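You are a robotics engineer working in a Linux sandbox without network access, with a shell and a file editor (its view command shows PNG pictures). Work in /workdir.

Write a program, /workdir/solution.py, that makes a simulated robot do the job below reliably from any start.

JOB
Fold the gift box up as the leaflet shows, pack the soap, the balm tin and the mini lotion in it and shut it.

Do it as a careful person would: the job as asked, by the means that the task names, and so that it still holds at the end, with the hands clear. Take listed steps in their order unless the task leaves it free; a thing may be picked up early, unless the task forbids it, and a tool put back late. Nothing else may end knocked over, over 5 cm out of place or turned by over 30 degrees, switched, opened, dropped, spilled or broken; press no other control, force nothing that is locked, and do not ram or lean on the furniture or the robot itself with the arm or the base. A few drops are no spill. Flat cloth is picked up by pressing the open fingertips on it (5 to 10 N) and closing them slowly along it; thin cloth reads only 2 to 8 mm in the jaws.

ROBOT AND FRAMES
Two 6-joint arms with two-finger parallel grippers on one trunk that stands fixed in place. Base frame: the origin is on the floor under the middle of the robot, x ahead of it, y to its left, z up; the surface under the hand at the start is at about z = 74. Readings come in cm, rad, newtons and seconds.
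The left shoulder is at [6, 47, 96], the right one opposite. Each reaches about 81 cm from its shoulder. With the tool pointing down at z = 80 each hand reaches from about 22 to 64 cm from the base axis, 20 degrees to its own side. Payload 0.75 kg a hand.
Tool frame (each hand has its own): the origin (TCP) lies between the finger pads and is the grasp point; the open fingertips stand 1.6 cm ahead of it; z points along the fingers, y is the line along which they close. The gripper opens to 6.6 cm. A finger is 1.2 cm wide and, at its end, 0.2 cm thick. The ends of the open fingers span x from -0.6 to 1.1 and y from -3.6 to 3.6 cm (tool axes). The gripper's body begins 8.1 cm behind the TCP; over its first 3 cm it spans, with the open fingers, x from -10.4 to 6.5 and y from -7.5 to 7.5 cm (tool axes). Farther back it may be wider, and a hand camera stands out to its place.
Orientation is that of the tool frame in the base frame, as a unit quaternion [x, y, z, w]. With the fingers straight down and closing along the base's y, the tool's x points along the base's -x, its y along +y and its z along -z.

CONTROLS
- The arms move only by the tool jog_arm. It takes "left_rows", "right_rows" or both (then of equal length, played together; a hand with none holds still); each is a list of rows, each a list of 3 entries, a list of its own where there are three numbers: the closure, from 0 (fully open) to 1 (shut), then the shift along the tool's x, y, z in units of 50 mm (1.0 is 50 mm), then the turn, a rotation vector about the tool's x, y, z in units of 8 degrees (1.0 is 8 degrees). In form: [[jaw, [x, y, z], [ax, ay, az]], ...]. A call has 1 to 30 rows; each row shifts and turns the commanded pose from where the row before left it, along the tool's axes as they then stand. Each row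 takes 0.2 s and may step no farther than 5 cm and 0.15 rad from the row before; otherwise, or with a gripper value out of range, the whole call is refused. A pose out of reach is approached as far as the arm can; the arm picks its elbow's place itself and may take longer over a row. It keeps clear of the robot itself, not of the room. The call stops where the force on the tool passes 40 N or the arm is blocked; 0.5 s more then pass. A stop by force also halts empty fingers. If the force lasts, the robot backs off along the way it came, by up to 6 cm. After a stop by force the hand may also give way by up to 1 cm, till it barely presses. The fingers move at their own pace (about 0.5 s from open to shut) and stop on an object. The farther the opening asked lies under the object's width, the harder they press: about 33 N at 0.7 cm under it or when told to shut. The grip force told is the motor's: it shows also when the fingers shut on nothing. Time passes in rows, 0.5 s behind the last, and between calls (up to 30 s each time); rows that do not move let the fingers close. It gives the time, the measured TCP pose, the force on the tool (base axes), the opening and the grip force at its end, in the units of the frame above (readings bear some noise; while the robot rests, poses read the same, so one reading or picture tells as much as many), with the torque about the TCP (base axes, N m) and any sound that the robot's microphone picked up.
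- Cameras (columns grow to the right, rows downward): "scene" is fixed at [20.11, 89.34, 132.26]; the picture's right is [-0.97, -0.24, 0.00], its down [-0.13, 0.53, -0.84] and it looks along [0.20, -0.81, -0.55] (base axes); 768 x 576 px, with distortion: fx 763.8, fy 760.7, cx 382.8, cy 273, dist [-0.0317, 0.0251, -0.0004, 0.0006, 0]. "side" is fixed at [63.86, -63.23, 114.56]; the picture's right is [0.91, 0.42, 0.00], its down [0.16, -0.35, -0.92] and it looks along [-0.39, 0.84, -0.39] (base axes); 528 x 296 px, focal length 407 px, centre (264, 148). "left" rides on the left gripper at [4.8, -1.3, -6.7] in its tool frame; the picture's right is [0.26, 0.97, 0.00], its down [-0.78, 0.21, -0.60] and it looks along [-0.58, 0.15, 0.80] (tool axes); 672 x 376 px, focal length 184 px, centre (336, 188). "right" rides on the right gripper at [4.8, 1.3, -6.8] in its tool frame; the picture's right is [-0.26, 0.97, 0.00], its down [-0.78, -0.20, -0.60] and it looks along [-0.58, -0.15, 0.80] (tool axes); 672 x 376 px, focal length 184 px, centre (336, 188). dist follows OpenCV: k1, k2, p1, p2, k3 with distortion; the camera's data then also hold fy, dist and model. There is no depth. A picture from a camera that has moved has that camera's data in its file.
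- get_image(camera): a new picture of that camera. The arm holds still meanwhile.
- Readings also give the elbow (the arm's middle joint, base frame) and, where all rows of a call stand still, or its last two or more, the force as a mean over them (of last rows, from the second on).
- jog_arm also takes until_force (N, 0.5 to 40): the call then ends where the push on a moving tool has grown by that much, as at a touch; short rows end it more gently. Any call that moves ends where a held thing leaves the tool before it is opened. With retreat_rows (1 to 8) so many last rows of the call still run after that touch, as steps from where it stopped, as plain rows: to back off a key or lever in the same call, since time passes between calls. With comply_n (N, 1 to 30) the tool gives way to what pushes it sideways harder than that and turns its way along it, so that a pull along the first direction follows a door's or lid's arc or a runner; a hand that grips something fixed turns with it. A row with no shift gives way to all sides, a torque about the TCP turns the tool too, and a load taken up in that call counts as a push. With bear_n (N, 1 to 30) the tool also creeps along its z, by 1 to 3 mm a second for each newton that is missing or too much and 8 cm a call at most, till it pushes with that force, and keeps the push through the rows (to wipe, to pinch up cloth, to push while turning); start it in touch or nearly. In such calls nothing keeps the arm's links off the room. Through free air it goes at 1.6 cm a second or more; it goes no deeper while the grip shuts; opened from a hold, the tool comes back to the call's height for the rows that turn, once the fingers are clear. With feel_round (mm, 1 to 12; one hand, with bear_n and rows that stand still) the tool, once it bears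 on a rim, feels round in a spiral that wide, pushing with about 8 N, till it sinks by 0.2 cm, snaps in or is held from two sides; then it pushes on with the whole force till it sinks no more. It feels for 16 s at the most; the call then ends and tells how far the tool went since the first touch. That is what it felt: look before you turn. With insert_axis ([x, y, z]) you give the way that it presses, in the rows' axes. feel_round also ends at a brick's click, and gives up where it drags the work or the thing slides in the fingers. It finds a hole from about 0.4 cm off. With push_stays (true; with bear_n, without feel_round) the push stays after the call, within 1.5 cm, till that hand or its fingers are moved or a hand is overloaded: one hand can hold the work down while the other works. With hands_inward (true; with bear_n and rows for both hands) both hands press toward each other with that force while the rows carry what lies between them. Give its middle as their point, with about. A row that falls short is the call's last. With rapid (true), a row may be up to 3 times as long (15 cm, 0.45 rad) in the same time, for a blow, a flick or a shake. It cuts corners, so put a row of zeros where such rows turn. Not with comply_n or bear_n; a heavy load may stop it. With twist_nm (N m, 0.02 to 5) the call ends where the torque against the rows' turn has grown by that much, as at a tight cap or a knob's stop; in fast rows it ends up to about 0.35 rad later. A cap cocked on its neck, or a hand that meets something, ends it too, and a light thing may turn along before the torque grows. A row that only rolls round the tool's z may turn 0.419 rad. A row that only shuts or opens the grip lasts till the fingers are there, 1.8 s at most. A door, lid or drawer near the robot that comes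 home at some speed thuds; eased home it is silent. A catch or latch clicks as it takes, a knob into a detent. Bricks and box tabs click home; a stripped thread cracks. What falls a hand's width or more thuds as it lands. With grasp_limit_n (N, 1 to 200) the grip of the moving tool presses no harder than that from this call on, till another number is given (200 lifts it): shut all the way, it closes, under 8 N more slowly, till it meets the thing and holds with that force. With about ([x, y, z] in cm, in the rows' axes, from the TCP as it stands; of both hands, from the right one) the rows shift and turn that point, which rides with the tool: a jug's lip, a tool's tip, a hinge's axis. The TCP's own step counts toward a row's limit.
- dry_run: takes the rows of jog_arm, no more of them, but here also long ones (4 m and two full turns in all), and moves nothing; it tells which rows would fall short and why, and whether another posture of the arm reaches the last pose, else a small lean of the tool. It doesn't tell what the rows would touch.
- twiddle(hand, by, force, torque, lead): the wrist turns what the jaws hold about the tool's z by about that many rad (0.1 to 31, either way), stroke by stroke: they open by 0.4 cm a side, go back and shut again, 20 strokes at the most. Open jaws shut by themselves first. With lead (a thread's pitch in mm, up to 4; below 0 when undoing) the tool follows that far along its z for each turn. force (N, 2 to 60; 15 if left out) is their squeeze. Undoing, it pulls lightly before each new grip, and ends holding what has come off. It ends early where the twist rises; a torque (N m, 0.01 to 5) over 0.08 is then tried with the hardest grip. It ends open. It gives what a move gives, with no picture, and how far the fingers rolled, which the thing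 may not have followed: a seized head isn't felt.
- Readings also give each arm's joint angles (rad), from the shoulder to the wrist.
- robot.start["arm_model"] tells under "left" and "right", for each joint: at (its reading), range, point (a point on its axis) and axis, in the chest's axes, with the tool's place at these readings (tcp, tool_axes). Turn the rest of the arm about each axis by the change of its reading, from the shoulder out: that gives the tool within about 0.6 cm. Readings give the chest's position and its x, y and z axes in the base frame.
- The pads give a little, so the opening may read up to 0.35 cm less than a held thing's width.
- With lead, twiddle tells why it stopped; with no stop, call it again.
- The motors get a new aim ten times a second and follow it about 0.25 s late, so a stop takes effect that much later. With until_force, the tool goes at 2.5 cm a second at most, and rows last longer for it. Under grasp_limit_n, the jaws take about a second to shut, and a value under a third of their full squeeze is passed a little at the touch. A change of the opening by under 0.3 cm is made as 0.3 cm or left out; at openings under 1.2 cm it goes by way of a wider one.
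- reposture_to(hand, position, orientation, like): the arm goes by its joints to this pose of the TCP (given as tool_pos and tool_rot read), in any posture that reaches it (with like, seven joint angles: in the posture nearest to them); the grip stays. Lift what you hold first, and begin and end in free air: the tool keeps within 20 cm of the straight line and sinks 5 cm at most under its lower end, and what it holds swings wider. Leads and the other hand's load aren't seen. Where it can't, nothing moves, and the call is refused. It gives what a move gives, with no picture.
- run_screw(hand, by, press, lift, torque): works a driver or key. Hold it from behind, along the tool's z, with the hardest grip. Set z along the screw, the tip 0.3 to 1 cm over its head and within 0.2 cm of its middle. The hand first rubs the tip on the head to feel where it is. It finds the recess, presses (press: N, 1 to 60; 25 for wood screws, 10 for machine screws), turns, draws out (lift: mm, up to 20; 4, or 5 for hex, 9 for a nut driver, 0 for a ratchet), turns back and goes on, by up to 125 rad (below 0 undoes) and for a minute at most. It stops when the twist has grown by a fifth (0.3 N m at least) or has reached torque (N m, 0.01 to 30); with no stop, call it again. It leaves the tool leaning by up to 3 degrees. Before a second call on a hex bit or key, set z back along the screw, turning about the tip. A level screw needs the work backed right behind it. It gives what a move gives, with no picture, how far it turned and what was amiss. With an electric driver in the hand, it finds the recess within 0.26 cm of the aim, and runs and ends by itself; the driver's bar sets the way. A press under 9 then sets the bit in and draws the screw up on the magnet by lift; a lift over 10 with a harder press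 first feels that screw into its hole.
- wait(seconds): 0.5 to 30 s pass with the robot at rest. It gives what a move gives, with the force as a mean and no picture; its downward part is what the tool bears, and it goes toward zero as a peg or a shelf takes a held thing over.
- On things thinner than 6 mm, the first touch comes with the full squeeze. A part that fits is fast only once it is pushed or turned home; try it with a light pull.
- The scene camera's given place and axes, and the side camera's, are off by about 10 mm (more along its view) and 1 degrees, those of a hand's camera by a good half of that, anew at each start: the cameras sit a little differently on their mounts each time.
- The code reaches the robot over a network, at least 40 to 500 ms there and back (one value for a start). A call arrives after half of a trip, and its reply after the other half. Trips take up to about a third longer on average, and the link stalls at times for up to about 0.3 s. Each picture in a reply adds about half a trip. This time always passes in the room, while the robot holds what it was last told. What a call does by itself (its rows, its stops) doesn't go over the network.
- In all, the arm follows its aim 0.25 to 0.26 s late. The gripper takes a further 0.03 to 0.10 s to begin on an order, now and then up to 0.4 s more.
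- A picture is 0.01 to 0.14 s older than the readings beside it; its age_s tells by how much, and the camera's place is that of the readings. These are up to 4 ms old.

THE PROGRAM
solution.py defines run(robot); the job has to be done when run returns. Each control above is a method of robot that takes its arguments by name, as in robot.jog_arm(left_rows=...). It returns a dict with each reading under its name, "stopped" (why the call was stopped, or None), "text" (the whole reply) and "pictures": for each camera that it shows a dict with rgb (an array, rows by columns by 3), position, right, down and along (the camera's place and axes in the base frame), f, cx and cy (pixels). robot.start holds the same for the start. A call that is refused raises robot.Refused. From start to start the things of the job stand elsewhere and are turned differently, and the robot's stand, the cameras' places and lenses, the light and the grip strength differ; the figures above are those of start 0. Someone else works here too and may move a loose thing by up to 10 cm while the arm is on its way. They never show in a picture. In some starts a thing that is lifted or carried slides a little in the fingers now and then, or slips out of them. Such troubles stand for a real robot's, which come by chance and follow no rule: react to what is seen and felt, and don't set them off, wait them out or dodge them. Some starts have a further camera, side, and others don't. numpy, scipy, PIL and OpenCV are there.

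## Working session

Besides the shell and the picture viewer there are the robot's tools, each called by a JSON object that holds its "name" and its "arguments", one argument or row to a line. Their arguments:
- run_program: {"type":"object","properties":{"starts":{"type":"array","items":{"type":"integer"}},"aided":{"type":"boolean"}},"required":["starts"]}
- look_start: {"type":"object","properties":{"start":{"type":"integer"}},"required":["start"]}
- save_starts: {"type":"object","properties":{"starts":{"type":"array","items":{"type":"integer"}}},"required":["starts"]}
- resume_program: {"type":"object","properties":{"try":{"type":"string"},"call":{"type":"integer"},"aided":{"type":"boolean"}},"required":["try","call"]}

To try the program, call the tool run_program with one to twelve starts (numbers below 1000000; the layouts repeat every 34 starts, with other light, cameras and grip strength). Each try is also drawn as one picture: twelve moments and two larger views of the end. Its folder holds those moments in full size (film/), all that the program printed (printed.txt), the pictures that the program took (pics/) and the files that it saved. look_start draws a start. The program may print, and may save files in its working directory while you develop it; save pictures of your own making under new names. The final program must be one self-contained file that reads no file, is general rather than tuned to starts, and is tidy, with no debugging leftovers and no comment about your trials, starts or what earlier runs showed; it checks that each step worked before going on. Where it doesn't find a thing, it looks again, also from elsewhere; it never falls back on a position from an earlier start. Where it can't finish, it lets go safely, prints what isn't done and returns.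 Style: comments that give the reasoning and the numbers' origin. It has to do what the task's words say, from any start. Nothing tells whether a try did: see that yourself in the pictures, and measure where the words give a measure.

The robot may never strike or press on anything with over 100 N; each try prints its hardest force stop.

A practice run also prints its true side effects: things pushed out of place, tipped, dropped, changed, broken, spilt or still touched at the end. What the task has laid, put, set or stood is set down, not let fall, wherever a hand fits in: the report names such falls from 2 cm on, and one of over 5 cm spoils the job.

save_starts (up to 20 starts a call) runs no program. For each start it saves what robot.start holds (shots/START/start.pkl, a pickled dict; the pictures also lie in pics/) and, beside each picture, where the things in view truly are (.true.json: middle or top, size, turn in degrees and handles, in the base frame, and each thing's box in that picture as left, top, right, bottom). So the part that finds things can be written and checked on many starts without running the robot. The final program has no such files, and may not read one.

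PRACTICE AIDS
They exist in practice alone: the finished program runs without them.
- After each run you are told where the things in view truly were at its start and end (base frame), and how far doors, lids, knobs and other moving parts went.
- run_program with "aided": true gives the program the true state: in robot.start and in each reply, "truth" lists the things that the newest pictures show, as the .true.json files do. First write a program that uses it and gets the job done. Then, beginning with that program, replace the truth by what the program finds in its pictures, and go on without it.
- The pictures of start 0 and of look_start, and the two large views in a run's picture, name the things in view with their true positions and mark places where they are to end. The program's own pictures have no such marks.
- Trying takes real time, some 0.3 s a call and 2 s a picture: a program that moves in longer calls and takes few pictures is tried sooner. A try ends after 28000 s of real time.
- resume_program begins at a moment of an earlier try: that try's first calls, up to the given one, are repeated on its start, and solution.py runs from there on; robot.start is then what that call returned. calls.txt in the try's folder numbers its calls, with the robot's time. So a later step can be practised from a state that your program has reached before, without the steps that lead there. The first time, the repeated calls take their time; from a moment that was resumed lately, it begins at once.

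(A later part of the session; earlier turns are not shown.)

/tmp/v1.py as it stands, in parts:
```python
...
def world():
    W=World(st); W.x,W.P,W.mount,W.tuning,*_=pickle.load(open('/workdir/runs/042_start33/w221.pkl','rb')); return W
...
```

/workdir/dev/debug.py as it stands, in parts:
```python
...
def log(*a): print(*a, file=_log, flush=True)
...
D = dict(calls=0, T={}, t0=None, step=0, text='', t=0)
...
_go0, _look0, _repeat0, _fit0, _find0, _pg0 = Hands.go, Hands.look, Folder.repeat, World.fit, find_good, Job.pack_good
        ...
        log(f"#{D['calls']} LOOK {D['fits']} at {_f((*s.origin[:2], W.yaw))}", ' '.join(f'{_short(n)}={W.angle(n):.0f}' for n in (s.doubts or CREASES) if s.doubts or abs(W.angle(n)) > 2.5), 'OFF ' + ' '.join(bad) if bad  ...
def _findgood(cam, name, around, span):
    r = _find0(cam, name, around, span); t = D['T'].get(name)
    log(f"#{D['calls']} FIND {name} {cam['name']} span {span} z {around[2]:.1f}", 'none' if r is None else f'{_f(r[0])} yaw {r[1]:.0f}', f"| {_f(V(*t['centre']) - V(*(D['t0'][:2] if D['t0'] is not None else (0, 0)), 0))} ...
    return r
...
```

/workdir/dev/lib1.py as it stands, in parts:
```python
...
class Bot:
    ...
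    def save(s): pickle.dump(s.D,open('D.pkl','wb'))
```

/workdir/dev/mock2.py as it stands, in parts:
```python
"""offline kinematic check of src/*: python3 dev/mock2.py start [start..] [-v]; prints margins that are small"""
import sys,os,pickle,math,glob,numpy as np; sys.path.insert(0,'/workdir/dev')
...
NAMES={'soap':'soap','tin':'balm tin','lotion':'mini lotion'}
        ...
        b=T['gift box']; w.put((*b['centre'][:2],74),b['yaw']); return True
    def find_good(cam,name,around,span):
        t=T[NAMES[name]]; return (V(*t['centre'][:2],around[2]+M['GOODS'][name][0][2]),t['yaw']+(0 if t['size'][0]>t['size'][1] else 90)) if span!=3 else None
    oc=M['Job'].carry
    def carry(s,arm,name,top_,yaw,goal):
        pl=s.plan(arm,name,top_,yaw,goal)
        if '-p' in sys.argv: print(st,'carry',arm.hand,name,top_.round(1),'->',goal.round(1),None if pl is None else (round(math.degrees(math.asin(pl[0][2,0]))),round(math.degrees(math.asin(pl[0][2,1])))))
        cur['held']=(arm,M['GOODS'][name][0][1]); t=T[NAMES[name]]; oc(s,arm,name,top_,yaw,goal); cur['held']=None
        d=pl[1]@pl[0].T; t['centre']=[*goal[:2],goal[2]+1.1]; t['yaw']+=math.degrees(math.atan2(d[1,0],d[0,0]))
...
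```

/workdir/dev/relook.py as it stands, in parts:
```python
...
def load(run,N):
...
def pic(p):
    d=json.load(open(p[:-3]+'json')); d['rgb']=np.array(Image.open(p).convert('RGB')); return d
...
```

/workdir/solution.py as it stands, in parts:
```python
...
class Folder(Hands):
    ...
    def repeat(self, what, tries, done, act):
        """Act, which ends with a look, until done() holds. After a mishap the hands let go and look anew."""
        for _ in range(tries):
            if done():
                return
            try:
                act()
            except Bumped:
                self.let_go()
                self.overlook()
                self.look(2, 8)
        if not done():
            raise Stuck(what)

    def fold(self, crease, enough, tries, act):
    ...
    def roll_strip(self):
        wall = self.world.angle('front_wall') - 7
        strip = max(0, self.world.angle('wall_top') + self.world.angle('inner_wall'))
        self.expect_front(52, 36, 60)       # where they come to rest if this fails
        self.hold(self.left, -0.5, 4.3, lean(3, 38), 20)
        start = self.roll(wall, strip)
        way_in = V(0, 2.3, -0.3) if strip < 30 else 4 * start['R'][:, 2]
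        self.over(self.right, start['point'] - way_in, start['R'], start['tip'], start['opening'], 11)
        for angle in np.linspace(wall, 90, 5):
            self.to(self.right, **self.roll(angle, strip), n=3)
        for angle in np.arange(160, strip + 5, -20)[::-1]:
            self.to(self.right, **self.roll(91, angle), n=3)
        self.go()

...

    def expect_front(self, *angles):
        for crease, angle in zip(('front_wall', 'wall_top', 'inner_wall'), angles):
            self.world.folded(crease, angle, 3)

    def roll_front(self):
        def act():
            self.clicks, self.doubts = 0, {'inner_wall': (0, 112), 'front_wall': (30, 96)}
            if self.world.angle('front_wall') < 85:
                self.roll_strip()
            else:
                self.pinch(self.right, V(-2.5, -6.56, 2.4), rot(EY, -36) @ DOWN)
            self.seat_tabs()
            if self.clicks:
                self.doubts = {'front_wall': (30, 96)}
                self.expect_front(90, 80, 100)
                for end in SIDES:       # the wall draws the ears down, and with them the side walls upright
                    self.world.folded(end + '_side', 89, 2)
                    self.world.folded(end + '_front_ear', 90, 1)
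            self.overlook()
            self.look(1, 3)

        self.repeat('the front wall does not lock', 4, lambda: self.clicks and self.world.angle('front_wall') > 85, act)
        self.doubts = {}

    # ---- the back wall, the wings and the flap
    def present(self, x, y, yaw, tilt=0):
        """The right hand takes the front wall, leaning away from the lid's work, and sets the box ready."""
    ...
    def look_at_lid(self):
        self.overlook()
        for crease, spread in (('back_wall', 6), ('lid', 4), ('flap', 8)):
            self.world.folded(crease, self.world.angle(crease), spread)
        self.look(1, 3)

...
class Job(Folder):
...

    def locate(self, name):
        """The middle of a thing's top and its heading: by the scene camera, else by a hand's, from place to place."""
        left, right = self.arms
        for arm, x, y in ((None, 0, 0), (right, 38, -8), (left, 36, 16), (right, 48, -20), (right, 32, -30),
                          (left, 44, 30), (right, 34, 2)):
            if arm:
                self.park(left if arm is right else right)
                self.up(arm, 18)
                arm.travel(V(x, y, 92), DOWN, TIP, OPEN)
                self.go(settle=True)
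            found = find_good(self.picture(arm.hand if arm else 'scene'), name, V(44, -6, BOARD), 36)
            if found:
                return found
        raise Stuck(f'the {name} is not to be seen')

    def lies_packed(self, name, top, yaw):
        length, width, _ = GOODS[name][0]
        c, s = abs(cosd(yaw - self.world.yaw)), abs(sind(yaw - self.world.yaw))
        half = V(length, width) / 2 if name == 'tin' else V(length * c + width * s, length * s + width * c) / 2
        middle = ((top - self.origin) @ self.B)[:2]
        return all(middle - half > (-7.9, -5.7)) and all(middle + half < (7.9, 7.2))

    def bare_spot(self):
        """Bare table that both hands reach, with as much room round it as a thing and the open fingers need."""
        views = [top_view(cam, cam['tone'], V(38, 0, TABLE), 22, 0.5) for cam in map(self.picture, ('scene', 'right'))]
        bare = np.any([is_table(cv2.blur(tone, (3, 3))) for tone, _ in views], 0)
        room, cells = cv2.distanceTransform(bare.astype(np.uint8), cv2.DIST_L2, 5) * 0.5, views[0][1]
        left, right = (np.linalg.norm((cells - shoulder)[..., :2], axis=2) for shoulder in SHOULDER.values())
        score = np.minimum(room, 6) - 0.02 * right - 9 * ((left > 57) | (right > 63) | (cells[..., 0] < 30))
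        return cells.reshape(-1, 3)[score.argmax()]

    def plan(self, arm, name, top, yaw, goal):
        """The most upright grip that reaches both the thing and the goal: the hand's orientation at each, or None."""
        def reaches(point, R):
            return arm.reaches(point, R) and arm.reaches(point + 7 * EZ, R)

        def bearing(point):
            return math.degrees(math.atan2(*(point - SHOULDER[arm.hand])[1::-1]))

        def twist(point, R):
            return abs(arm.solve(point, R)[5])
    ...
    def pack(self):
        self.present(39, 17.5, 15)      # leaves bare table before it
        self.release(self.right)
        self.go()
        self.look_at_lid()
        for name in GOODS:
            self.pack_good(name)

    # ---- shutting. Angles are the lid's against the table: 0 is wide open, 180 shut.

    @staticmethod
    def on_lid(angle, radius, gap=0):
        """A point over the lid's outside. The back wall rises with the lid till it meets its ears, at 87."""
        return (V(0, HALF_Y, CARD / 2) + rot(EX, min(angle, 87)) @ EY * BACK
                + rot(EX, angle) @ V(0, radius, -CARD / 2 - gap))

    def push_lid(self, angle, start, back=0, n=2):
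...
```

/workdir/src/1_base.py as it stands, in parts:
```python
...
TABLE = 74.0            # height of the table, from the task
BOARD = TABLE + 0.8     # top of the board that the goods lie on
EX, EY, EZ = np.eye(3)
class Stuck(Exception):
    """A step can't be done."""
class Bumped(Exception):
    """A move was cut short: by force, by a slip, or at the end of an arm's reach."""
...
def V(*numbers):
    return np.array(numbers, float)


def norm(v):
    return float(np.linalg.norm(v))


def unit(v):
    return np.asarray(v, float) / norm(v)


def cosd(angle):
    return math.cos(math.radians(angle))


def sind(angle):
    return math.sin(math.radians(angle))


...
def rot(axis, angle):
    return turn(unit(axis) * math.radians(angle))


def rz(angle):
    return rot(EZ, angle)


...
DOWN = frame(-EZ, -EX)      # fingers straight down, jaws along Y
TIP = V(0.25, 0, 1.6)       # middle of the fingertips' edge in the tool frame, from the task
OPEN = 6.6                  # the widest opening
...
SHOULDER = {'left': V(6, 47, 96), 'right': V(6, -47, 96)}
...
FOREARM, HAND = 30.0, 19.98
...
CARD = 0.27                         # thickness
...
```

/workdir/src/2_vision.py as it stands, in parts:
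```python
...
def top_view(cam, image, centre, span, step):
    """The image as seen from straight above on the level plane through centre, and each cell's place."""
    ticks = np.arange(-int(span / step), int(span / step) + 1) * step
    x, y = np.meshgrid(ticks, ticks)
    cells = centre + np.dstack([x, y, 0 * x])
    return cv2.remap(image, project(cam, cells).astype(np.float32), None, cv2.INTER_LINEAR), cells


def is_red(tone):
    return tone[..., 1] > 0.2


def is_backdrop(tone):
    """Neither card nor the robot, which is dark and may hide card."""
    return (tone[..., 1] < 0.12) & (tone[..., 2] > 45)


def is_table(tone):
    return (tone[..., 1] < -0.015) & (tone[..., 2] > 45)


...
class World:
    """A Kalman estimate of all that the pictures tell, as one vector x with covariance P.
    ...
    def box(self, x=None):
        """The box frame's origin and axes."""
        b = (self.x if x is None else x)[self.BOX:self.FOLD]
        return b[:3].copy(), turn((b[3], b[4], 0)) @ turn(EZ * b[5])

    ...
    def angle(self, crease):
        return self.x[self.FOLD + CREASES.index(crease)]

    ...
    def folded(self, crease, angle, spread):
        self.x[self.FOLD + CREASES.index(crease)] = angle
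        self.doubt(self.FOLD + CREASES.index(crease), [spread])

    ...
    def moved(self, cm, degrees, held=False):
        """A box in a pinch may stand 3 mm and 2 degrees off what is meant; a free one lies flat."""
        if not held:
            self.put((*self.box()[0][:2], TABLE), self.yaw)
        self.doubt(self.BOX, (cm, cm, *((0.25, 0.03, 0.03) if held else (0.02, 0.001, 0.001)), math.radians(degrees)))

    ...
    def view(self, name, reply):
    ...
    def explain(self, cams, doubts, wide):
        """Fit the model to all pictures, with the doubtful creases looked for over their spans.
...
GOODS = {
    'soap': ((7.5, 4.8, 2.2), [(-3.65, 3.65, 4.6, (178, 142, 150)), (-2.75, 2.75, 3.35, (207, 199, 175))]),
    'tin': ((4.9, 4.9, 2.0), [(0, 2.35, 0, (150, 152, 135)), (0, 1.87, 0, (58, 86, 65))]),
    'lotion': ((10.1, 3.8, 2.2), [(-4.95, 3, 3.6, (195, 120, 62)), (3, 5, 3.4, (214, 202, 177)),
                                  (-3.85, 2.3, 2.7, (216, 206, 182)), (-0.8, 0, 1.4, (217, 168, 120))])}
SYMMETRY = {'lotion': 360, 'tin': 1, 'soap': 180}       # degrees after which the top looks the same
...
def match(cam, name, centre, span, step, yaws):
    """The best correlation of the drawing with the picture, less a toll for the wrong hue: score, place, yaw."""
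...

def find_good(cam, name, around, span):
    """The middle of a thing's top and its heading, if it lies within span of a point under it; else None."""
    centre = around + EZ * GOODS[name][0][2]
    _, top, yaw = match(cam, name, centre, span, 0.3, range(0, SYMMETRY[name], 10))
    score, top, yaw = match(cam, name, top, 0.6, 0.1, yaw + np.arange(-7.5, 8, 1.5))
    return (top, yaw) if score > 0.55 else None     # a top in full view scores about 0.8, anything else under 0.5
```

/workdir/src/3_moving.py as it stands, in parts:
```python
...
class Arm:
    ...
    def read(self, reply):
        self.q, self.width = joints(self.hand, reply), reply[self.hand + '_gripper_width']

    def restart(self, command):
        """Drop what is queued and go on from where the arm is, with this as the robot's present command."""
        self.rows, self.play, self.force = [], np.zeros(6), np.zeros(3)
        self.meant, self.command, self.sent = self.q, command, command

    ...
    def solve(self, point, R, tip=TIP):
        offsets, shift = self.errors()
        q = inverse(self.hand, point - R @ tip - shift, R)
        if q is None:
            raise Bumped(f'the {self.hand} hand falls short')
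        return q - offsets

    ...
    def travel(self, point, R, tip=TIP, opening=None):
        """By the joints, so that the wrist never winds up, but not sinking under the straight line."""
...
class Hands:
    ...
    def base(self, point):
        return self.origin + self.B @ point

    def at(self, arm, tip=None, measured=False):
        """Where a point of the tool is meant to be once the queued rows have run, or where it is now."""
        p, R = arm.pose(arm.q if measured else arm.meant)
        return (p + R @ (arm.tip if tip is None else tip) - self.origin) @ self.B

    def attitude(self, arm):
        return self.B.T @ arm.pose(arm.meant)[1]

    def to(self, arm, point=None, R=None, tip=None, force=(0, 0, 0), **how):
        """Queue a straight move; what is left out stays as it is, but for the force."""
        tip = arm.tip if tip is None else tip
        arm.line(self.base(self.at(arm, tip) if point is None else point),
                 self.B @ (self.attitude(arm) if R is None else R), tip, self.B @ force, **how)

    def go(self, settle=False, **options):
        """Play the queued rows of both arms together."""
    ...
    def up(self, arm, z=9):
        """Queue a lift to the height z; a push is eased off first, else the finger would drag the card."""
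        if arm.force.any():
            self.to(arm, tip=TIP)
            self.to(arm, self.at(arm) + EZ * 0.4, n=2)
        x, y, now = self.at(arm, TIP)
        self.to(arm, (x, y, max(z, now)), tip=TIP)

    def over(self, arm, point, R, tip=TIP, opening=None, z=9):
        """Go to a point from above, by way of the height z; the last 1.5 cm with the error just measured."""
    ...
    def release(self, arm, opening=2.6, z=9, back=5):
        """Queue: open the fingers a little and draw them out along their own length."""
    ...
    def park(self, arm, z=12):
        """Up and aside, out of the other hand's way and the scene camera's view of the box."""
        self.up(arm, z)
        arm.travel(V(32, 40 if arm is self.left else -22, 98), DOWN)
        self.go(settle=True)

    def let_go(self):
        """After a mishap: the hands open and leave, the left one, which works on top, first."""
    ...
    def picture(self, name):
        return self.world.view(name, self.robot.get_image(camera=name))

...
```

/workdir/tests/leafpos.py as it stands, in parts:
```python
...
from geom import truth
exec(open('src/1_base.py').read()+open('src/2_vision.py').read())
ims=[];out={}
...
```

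View /tmp/o.png

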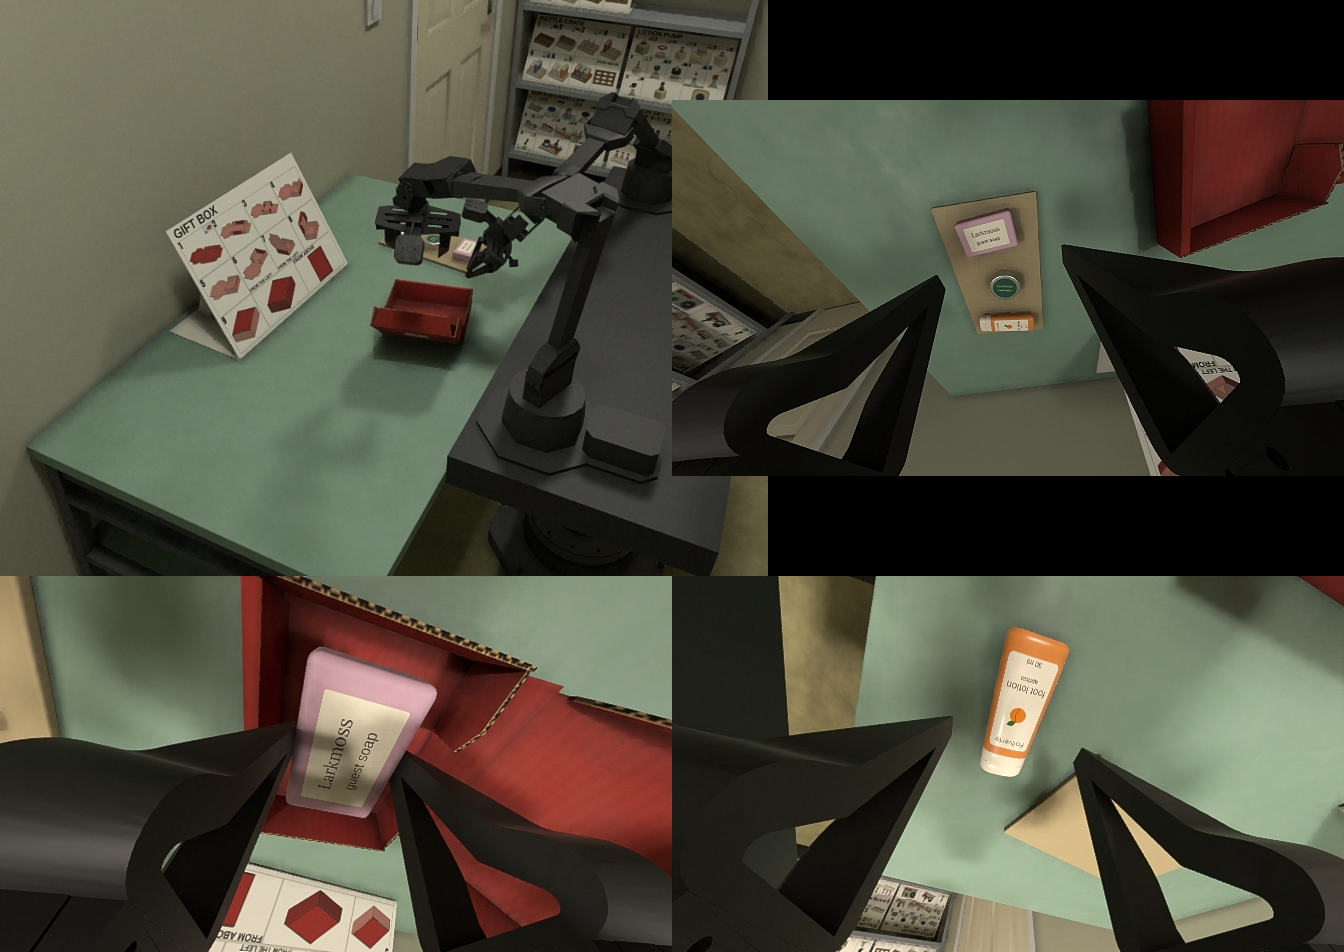

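```bash
cd /workdir; cat > /tmp/c.py <<'EOF'
exec(open('/workdir/dev/relook.py').read())
S=pickle.load(open('runs/050_start8/w264.pkl','rb')); W=World.__new__(World); W.x,W.P,W.mount,W.calibrating=S['x'],S['P'],S['mount'],False
def sc(f,name,around,span):
    n=f.split('_')[1]; cam=W.view(n,{'pictures':{n:pic(f'runs/050_start8/pics/{f}.png')}}); out=[]
    centre=V(*around)+EZ*GOODS[name][0][2]
    s0,top,yaw=match(cam,name,centre,span,0.3,range(0,SYMMETRY[name],10)); s,top,yaw=match(cam,name,top,0.6,0.1,yaw+np.arange(-7.5,8,1.5))
    print(f,name,round(s0,2),round(s,2),top.round(1),yaw); return cam,top,yaw
ims=[]
for a in [('333_left','soap',(36.5,14.5,79.9),3),('395_left','lotion',(29.7,-5,74.8),12),('395_left','lotion',(29.7,-5,74),12),('391_right','lotion',(29.7,-5,74),6),('382_right','lotion',(58,-13,74.8),12),('376_right','lotion',(44,-6,74.8),36),('327_left','soap',(30,-5,74),12),('338_left','soap',(36,14,74.3),6),('372_left','tin',(44,16,74.3),6),('372_left','soap',(36,14,74.3),6),('366_left','tin',(44,16,79.9),3),('361_left','tin',(30,-5,74),12)]:
    cam,top,yaw=sc(*a)
    im=top_view(cam,cam['rgb'],top,6,0.05)[0]; ims.append(im)
Image.fromarray(np.vstack([np.hstack(ims[:6]),np.hstack(ims[6:])])).save('/tmp/o.png')
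EOF
python3 /tmp/c.py
```

```text
333_left soap 0.52 0.54 [36.7 14.7 82.1] 13.0
395_left lotion 0.54 0.55 [29.5 -4.9 77. ] 287.0
395_left lotion 0.71 0.77 [29.7 -5.1 76.2] 287.0
391_right lotion 0.77 0.81 [29.7 -5.  76.2] 287.0
382_right lotion 0.71 0.76 [ 58.8 -13.1  77. ] 258.5
376_right lotion 0.7 0.73 [ 58.5 -13.4  77. ] 258.5
327_left soap 0.79 0.86 [30.  -4.7 76.2] 105.5
338_left soap 0.72 0.82 [36.3 14.7 76.5] 13.0
372_left tin 0.82 0.83 [44.  16.5 76.3] -7.5
372_left soap 0.27 0.28 [38.3 15.3 76.5] 116.0
366_left tin 0.65 0.68 [44.2 16.7 81.9] -7.5
361_left tin 0.79 0.81 [29.7 -4.8 76. ] -7.5
```

View /tmp/o.png

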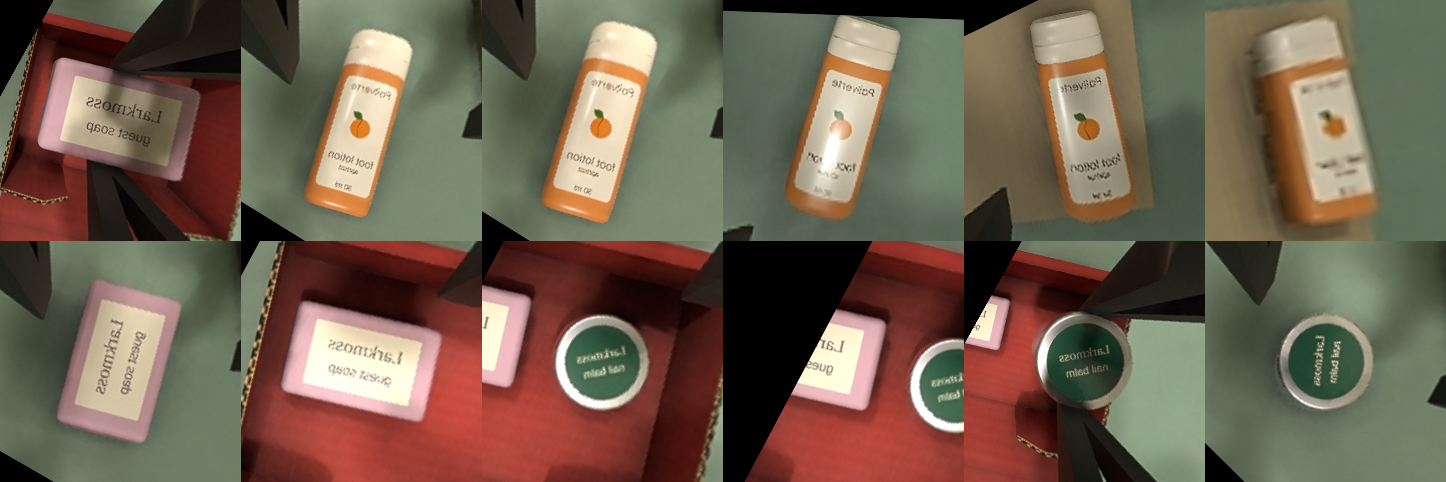

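```bash
cd /workdir; python3 - <<'EOF'
s=open('src/2_vision.py').read()
a=s.index("def find_good(")
s=s[:a]+'''def find_good(cam, name, around, span, least=0.55):
    """The point under a thing's middle and its heading, if it lies within span of a point at that height; else None.

    A top in full view scores about 0.8, one in the hand's shadow 0.5 or more, anything else under 0.5.
    """
    height = EZ * GOODS[name][0][2]
    _, top, yaw = match(cam, name, around + height, span, 0.3, range(0, SYMMETRY[name], 10))
    score, top, yaw = match(cam, name, top, 0.6, 0.1, yaw + np.arange(-7.5, 8, 1.5))
    return (top - height, yaw) if score > least else None


def find_lying(cam, name, around, span):
    """The same for a thing that may lie on the board, the table or the box's floor: the colour round it tells."""
    found = (find_good(cam, name, V(*around[:2], BOARD), span) or find_good(cam, name, V(*around[:2], TABLE), span))
    if found:
        tone = top_view(cam, cam['tone'], V(*found[0][:2], TABLE), 5, 0.5)[0]
        red, table, other = is_red(tone).mean(), is_table(tone).mean(), is_backdrop(tone).mean()
        z = TABLE + CARD if red > 0.3 else TABLE if table > 0.6 * other else BOARD
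        found = find_good(cam, name, V(*found[0][:2], z), 2) or found
    return found


'''
open('src/2_vision.py','w').write(s)

s=open('src/3_moving.py').read()
s=s.replace('''        x, y, now = self.at(arm, TIP)
        self.to(arm, (x, y, max(z, now)), tip=TIP)
''','''        point, R = self.at(arm, TIP), self.B @ self.attitude(arm)
        if point[2] < z:
            point[2] = z
            wrist = self.base(point) - R @ (TIP + HAND * EZ) - SHOULDER[arm.hand]
            spare = math.sqrt(59**2 - wrist[2]**2) - norm(wrist[:2])        # the arm is 60.6 long up to the wrist
            self.to(arm, point + min(spare, 0) * unit(wrist * (1, 1, 0)) @ self.B, tip=TIP)
''')
s=s.replace('''        """Queue a lift to the height z; a push is eased off first, else the finger would drag the card."""''',
'''        """Queue a lift to the height z, drawing in if need be. A push is eased off first, or it drags the card."""''')
open('src/3_moving.py','w').write(s)

s=open('src/4_folding.py').read()
s=s.replace('''            self.world.folded(crease, angle, 3)

    def roll_front''','''            self.world.folded(crease, angle, spread)

    def roll_front''').replace("def expect_front(self, *angles):","def expect_front(self, angles, spread):").replace("self.expect_front(52, 36, 60)  ","self.expect_front((52, 36, 60), 3)").replace("self.expect_front(90, 80, 100)","self.expect_front((90, 80, 100), 0.1)")
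s=s.replace("self.world.folded(end + '_side', 89, 2)","self.world.folded(end + '_side', 89, 0.1)").replace("self.world.folded(end + '_front_ear', 90, 1)","self.world.folded(end + '_front_ear', 90, 0.1)")
s=s.replace("""        self.repeat('the front wall does not lock', 4, lambda: self.clicks and self.world.angle('front_wall') > 85, act)
        self.doubts = {}
""","""        self.repeat('the front wall does not lock', 4, lambda: self.clicks and self.world.angle('front_wall') > 84, act)
        self.expect_front((90, 80, 100), 0.1)
""")
s=s.replace("""        if not done():
            raise Stuck(what)
""","""        if not done():
            raise Stuck(what)
""")
s=s.replace("""        self.expect_front((90, 80, 100), 0.1)

    # ---- the back""","""        self.expect_front((90, 80, 100), 0.1)
        self.doubts = {}

    # ---- the back""")
open('src/4_folding.py','w').write(s)

s=open('src/5_job.py').read()
a=s.index("    def locate("); b=s.index("    # ---- shutting")
s=s[:a]+'''    def locate(self, name):
        """The point under a thing and its heading, looked for from place to place."""
        left, right = self.arms
        for arm, x, y in ((right, 38, -8), (left, 36, 16), (right, 48, -20), (right, 32, -30), (left, 44, 30),
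                          (right, 34, 2)):
            self.park(left if arm is right else right)
            self.up(arm, 18)
            arm.travel(V(x, y, 92 if arm is right else 96), DOWN, TIP, OPEN)
            self.go(settle=True)
            for eye in (arm.hand, 'scene'):
                found = find_lying(self.picture(eye), name, V(44, -6), 36)
                if found:
                    return found
        raise Stuck(f'the {name} is not to be seen')

    def lies_packed(self, name, under, yaw):
        """On the floor, and clear of where the wings and the flap come down."""
        length, width, _ = GOODS[name][0]
        c, s = abs(cosd(yaw - self.world.yaw)), abs(sind(yaw - self.world.yaw))
        half = V(length, width) / 2 if name == 'tin' else V(length * c + width * s, length * s + width * c) / 2
        middle = ((under - self.origin) @ self.B)[:2]
        return all(middle - half > (-7.9, -5.4)) and all(middle + half < (7.9, 6.8))

    def bare_spot(self):
        """Bare table that both hands reach, with as much room round it as a thing and the open fingers need."""
        views = [top_view(cam, cam['tone'], V(38, 0, TABLE), 22, 0.5) for cam in map(self.picture, ('scene', 'right'))]
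        bare = np.any([is_table(cv2.blur(tone, (3, 3))) for tone, _ in views], 0)
        room, cells = cv2.distanceTransform(bare.astype(np.uint8), cv2.DIST_L2, 5) * 0.5, views[0][1]
        left, right = (np.linalg.norm((cells - shoulder)[..., :2], axis=2) for shoulder in SHOULDER.values())
        far = np.maximum(left + 5, right)       # the left hand has to stand upright there
        score = np.minimum(room, 6) - 0.05 * far - 9 * ((far > 62) | (cells[..., 0] < 30))
        return cells.reshape(-1, 3)[score.argmax()]

    def plan(self, arm, name, under, yaw, goal):
        """The most upright grip that reaches both the thing and the goal: the hand's orientation at each, or None."""
        def reaches(point, R):
            return arm.reaches(point + self.GRIP * EZ, R) and arm.reaches(point + 7 * EZ, R)

        def bearing(point):
            return math.degrees(math.atan2(*(point - SHOULDER[arm.hand])[1::-1]))

        def twist(point, R):
            return abs(arm.solve(point + self.GRIP * EZ, R)[5])

        into_box = goal[2] > TABLE
        for along, across, skew in self.GRIPS[:1] if into_box else self.GRIPS:
            if (GOODS[name][0][1] + 1.2 * abs(sind(skew))) / cosd(skew) > OPEN - 1:
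                continue
            pairs = []
            for heading in range(0, 360, 30) if name == 'tin' else (yaw, yaw + 180):
                pick = rz(heading + skew) @ rot(EX, across) @ rot(EY, along) @ DOWN
                puts = ([self.B @ DOWN, self.B @ rz(180) @ DOWN] if into_box
                        else [rz(bearing(goal) - bearing(under)) @ pick])
                pairs += [(pick, put) for put in puts if reaches(under, pick) and reaches(goal, put)]
            if pairs:
                return min(pairs, key=lambda pair: twist(under, pair[0]) + twist(goal, pair[1]))
        return None

    def hover(self, arm, name, found, goal):
        """Go over a thing and look till it lies as expected. Gives the point under it and the plan for the grip."""
        for _ in range(3):
            plan = self.plan(arm, name, *found, goal)
            if plan is None:
                break
            was = found[0]
            self.over(arm, self.local(was + 6.2 * EZ), self.B.T @ plan[0], TIP, OPEN)
            found = find_lying(self.picture(arm.hand), name, was, 12)
            if found is None:
                break
            plan = self.plan(arm, name, *found, goal)
            if plan and norm((found[0] - was)[:2]) < 1.5:
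                return found[0], *plan
        raise Bumped(f'the {name} is elsewhere')

    def lift_to(self, arm, point, R):
        """Carry low, in case the thing slips out: 1.2 cm over the walls, or over the other things."""
        height = 6.9 if arm is self.left else 5
        self.up(arm, height)
        arm.travel(V(*point[:2], TABLE + height), R)
        self.go(settle=True)

    def set_down(self, arm, point, R):
        self.over(arm, point + 0.5 * EZ, R, TIP, None, 0)
        self.to(arm, point, force=-2 * EZ)
        self.go()
        self.to(arm, opening=arm.width + 0.9, n=3)
        self.up(arm, 10)
        self.go()

    def aim_into_box(self, name, point, grip):
        """Over the box: see that it is still there, and how far off the fingers' middle the thing lies."""
        cams = [self.picture('scene'), self.picture('left')]
        self.world.moved(1, 3)
        if not self.world.explain(cams, {}, False):
            raise Bumped('the box has moved')
        self.origin, self.B = self.world.box()
        tips = self.base(self.at(self.left, measured=True))
        found = find_good(cams[1], name, tips - grip, 3, 0.4)
        return point - EX * ((found[0] - tips) @ self.B[:, 0] if found else 0)

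    def carry(self, arm, name, found, goal):
        """Take a thing across its width and set it down at goal; after a mishap, where it came from."""
        under, pick, put = self.hover(arm, name, found, goal)
        grip = EZ * max(self.GRIP, 0.2 + abs(pick[2, 1]) * OPEN / 2 + abs(pick[2, 0]) * 0.6)
        self.over(arm, self.local(under + grip), self.B.T @ pick, TIP, OPEN, 0)
        self.to(arm, opening=0, n=4)
        self.go()
        if not -0.7 < arm.width - GOODS[name][0][1] < 1.2:
            raise Bumped(f'the {name} is not in the hand')
        try:
            point, R = self.local(goal + grip), self.B.T @ put
            self.lift_to(arm, goal, put)
            self.set_down(arm, self.aim_into_box(name, point, grip) if goal[2] > TABLE else point, R)
        except Bumped:
            if arm.opening == 0 and arm.width > 2:
                arm.restart(arm.sent)
                self.lift_to(arm, under, pick)
                self.set_down(arm, self.local(under + grip), self.B.T @ pick)
            raise

    def stand_box(self, x, y, yaw):
        """Have the box stand free at about this place."""
        def act():
            self.present(x, y, yaw)
            self.release(self.right)
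            self.go()
            self.look_at_lid()

        self.repeat('the box does not stay in place', 3, lambda: not self.pinching
                    and norm(self.origin[:2] - (x, y)) < 2.5 and abs(self.world.yaw - yaw) < 8, act)

    def pack_good(self, name):
        """Only the right hand reaches the board and only the left one stands upright over the box: they relay."""
        left, right = self.arms
        found = None
        for _ in range(10):
            try:
                self.stand_box(39, 17.5, 15)        # leaves bare table before it
                found = found or self.locate(name)
                place = self.base((*self.PLACES[name], CARD))
                arm = left if self.plan(left, name, *found, place) else right
                self.park(right if arm is left else left)
                goal = place if arm is left else self.bare_spot()
                self.carry(arm, name, found, goal)
                found = find_good(self.picture(arm.hand), name, goal, 6)
                if found and self.lies_packed(name, *found):
                    return
            except Bumped:
                found = None
                self.let_go()
                self.look_at_lid()
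        raise Stuck(f'the {name} is not in the box')

    def pack(self):
        missing = list(GOODS)
        for _ in range(3):
            for name in missing:
                self.pack_good(name)
            self.left.travel(self.base((0, 2, 14)), self.B @ rz(90) @ DOWN, TIP, OPEN)
            self.go(settle=True)
            cam = self.picture('left')
            found = {name: find_good(cam, name, self.base((0, 0, CARD)), 8) for name in GOODS}
            missing = [name for name in GOODS if not (found[name] and self.lies_packed(name, *found[name]))]
            if not missing:
                return
        raise Stuck(f'the {missing[0]} is not in the box')

'''+s[b:]
open('src/5_job.py','w').write(s)
s=open('src/3_moving.py').read()
s=s.replace('''    def at(self, arm''','''    def local(self, point):
        return (point - self.origin) @ self.B

    def at(self, arm''').replace("return (p + R @ (arm.tip if tip is None else tip) - self.origin) @ self.B","return self.local(p + R @ (arm.tip if tip is None else tip))")
open('src/3_moving.py','w').write(s)
s=open('src/5_job.py').read()
s=s.replace("middle = ((under - self.origin) @ self.B)[:2]","middle = self.local(under)[:2]")
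open('src/5_job.py','w').write(s)

s=open('dev/debug.py').read()
s=s.replace("def _findgood(cam, name, around, span):\n    r = _find0(cam, name, around, span)","def _findgood(cam, name, around, span, *a):\n    r = _find0(cam, name, around, span, *a)")
s=s.replace("""    log(f"#{D['calls']} FIND""","""    if span != 2 or r is None: log(f"#{D['calls']} FIND""")
open('dev/debug.py','w').write(s)
s=open('dev/mock2.py').read()
s=s.replace("""    def find_good(cam,name,around,span):
        t=T[NAMES[name]]; return (V(*t['centre'][:2],around[2]+M['GOODS'][name][0][2]),t['yaw']+(0 if t['size'][0]>t['size'][1] else 90)) if span!=3 else None""","""    def find_good(cam,name,around,span,*a):
        t=T[NAMES[name]]; return (V(*t['centre'][:2],t['centre'][2]-1.1),t['yaw']+(0 if t['size'][0]>t['size'][1] else 90)) if span!=3 else None
    M['find_lying']=find_good; M['World'].explain=lambda *a:True""")
s=s.replace("def carry(s,arm,name,top_,yaw,goal):\n","def carry(s,arm,name,found,goal):\n        top_,yaw=found\n").replace("oc(s,arm,name,top_,yaw,goal)","oc(s,arm,name,found,goal)")
open('dev/mock2.py','w').write(s)
EOF
python3 dev/mock2.py 8 23 -p -m --pack --shut
```

```text
8 carry right soap [ 41.8 -11.8  74.8] -> [36.5  2.5 74. ] (0, 0)
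8 carry left soap [36.5  2.5 74. ] -> [35.9 15.2 74.3] (0, 0)
8 carry right tin [ 50.6 -11.8  74.7] -> [36.5  2.5 74. ] (0, 0)
8 carry left tin [36.5  2.5 74. ] -> [43.5 17.3 74.3] (0, 0)
8 carry right lotion [ 59.2 -13.8  74.8] -> [36.5  2.5 74. ] (-16, 0)
8 pack over:805 hover:1470 {'rext': 1.6} 12/14
8 pack over:805 hover:1470 {'rext': 1.8} 0/1
8 pack over:805 carry:1509 {'rext': 2.0} 0/3
8 carry left lotion [36.5  2.5 74. ] -> [39.  21.3 74.3] (0, 0)
23 carry right soap [44.6 -3.6 74.8] -> [35.5  3.5 74. ] (0, 0)
23 carry left soap [35.5  3.5 74. ] -> [35.9 15.2 74.3] (0, 0)
23 carry right tin [ 38.8 -10.3  74.7] -> [35.5  3.5 74. ] (0, 0)
23 carry left tin [35.5  3.5 74. ] -> [43.5 17.3 74.3] (0, 0)
23 carry right lotion [ 31.6 -15.5  74.8] -> [35.5  3.5 74. ] (0, 0)
23 carry left lotion [35.5  3.5 74. ] -> [39.  21.3 74.3] (0, 0)
```

```bash
cd /workdir; ls; wc -l src/*; cat dev/mk; ls runs | tail -20
```

```text
dev
pics
runs
shots
solution.py
src
start0
tests
  224 src/1_base.py
  397 src/2_vision.py
  292 src/3_moving.py
  479 src/4_folding.py
  275 src/5_job.py
 1667 total
#!/usr/bin/env python3
"""mk [final] [runs/X/wN.pkl] [stop=step] [extra.py]: build solution.py"""
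import sys,glob,base64,os
os.chdir('/workdir'); s=''.join(open(f).read() for f in sorted(glob.glob('src/*.py')))
if 'final' not in sys.argv:
    s+=open('dev/debug.py').read()
    for a in sys.argv[1:]:
        if a.endswith('.pkl'): s=s.replace('RESUME = None','RESUME = %r'%base64.b64encode(open(a,'rb').read()).decode())
        if a.startswith('stop='): s=s.replace('STOP = None','STOP = %r'%a[5:])
        if a.endswith('.py'): s+=open(a).read()
open('solution.py','w').write(s); compile(s,'solution.py','exec')
035_start33
036_start33
037_start33
038_start33
039_start33
040_start33
041_start33
042_start33
043_start33
044_start33
045_start23
045_start33
045_start8
046_start23
046_start33
046_start8
047_start23
048_start23
049_start8
050_start8
```

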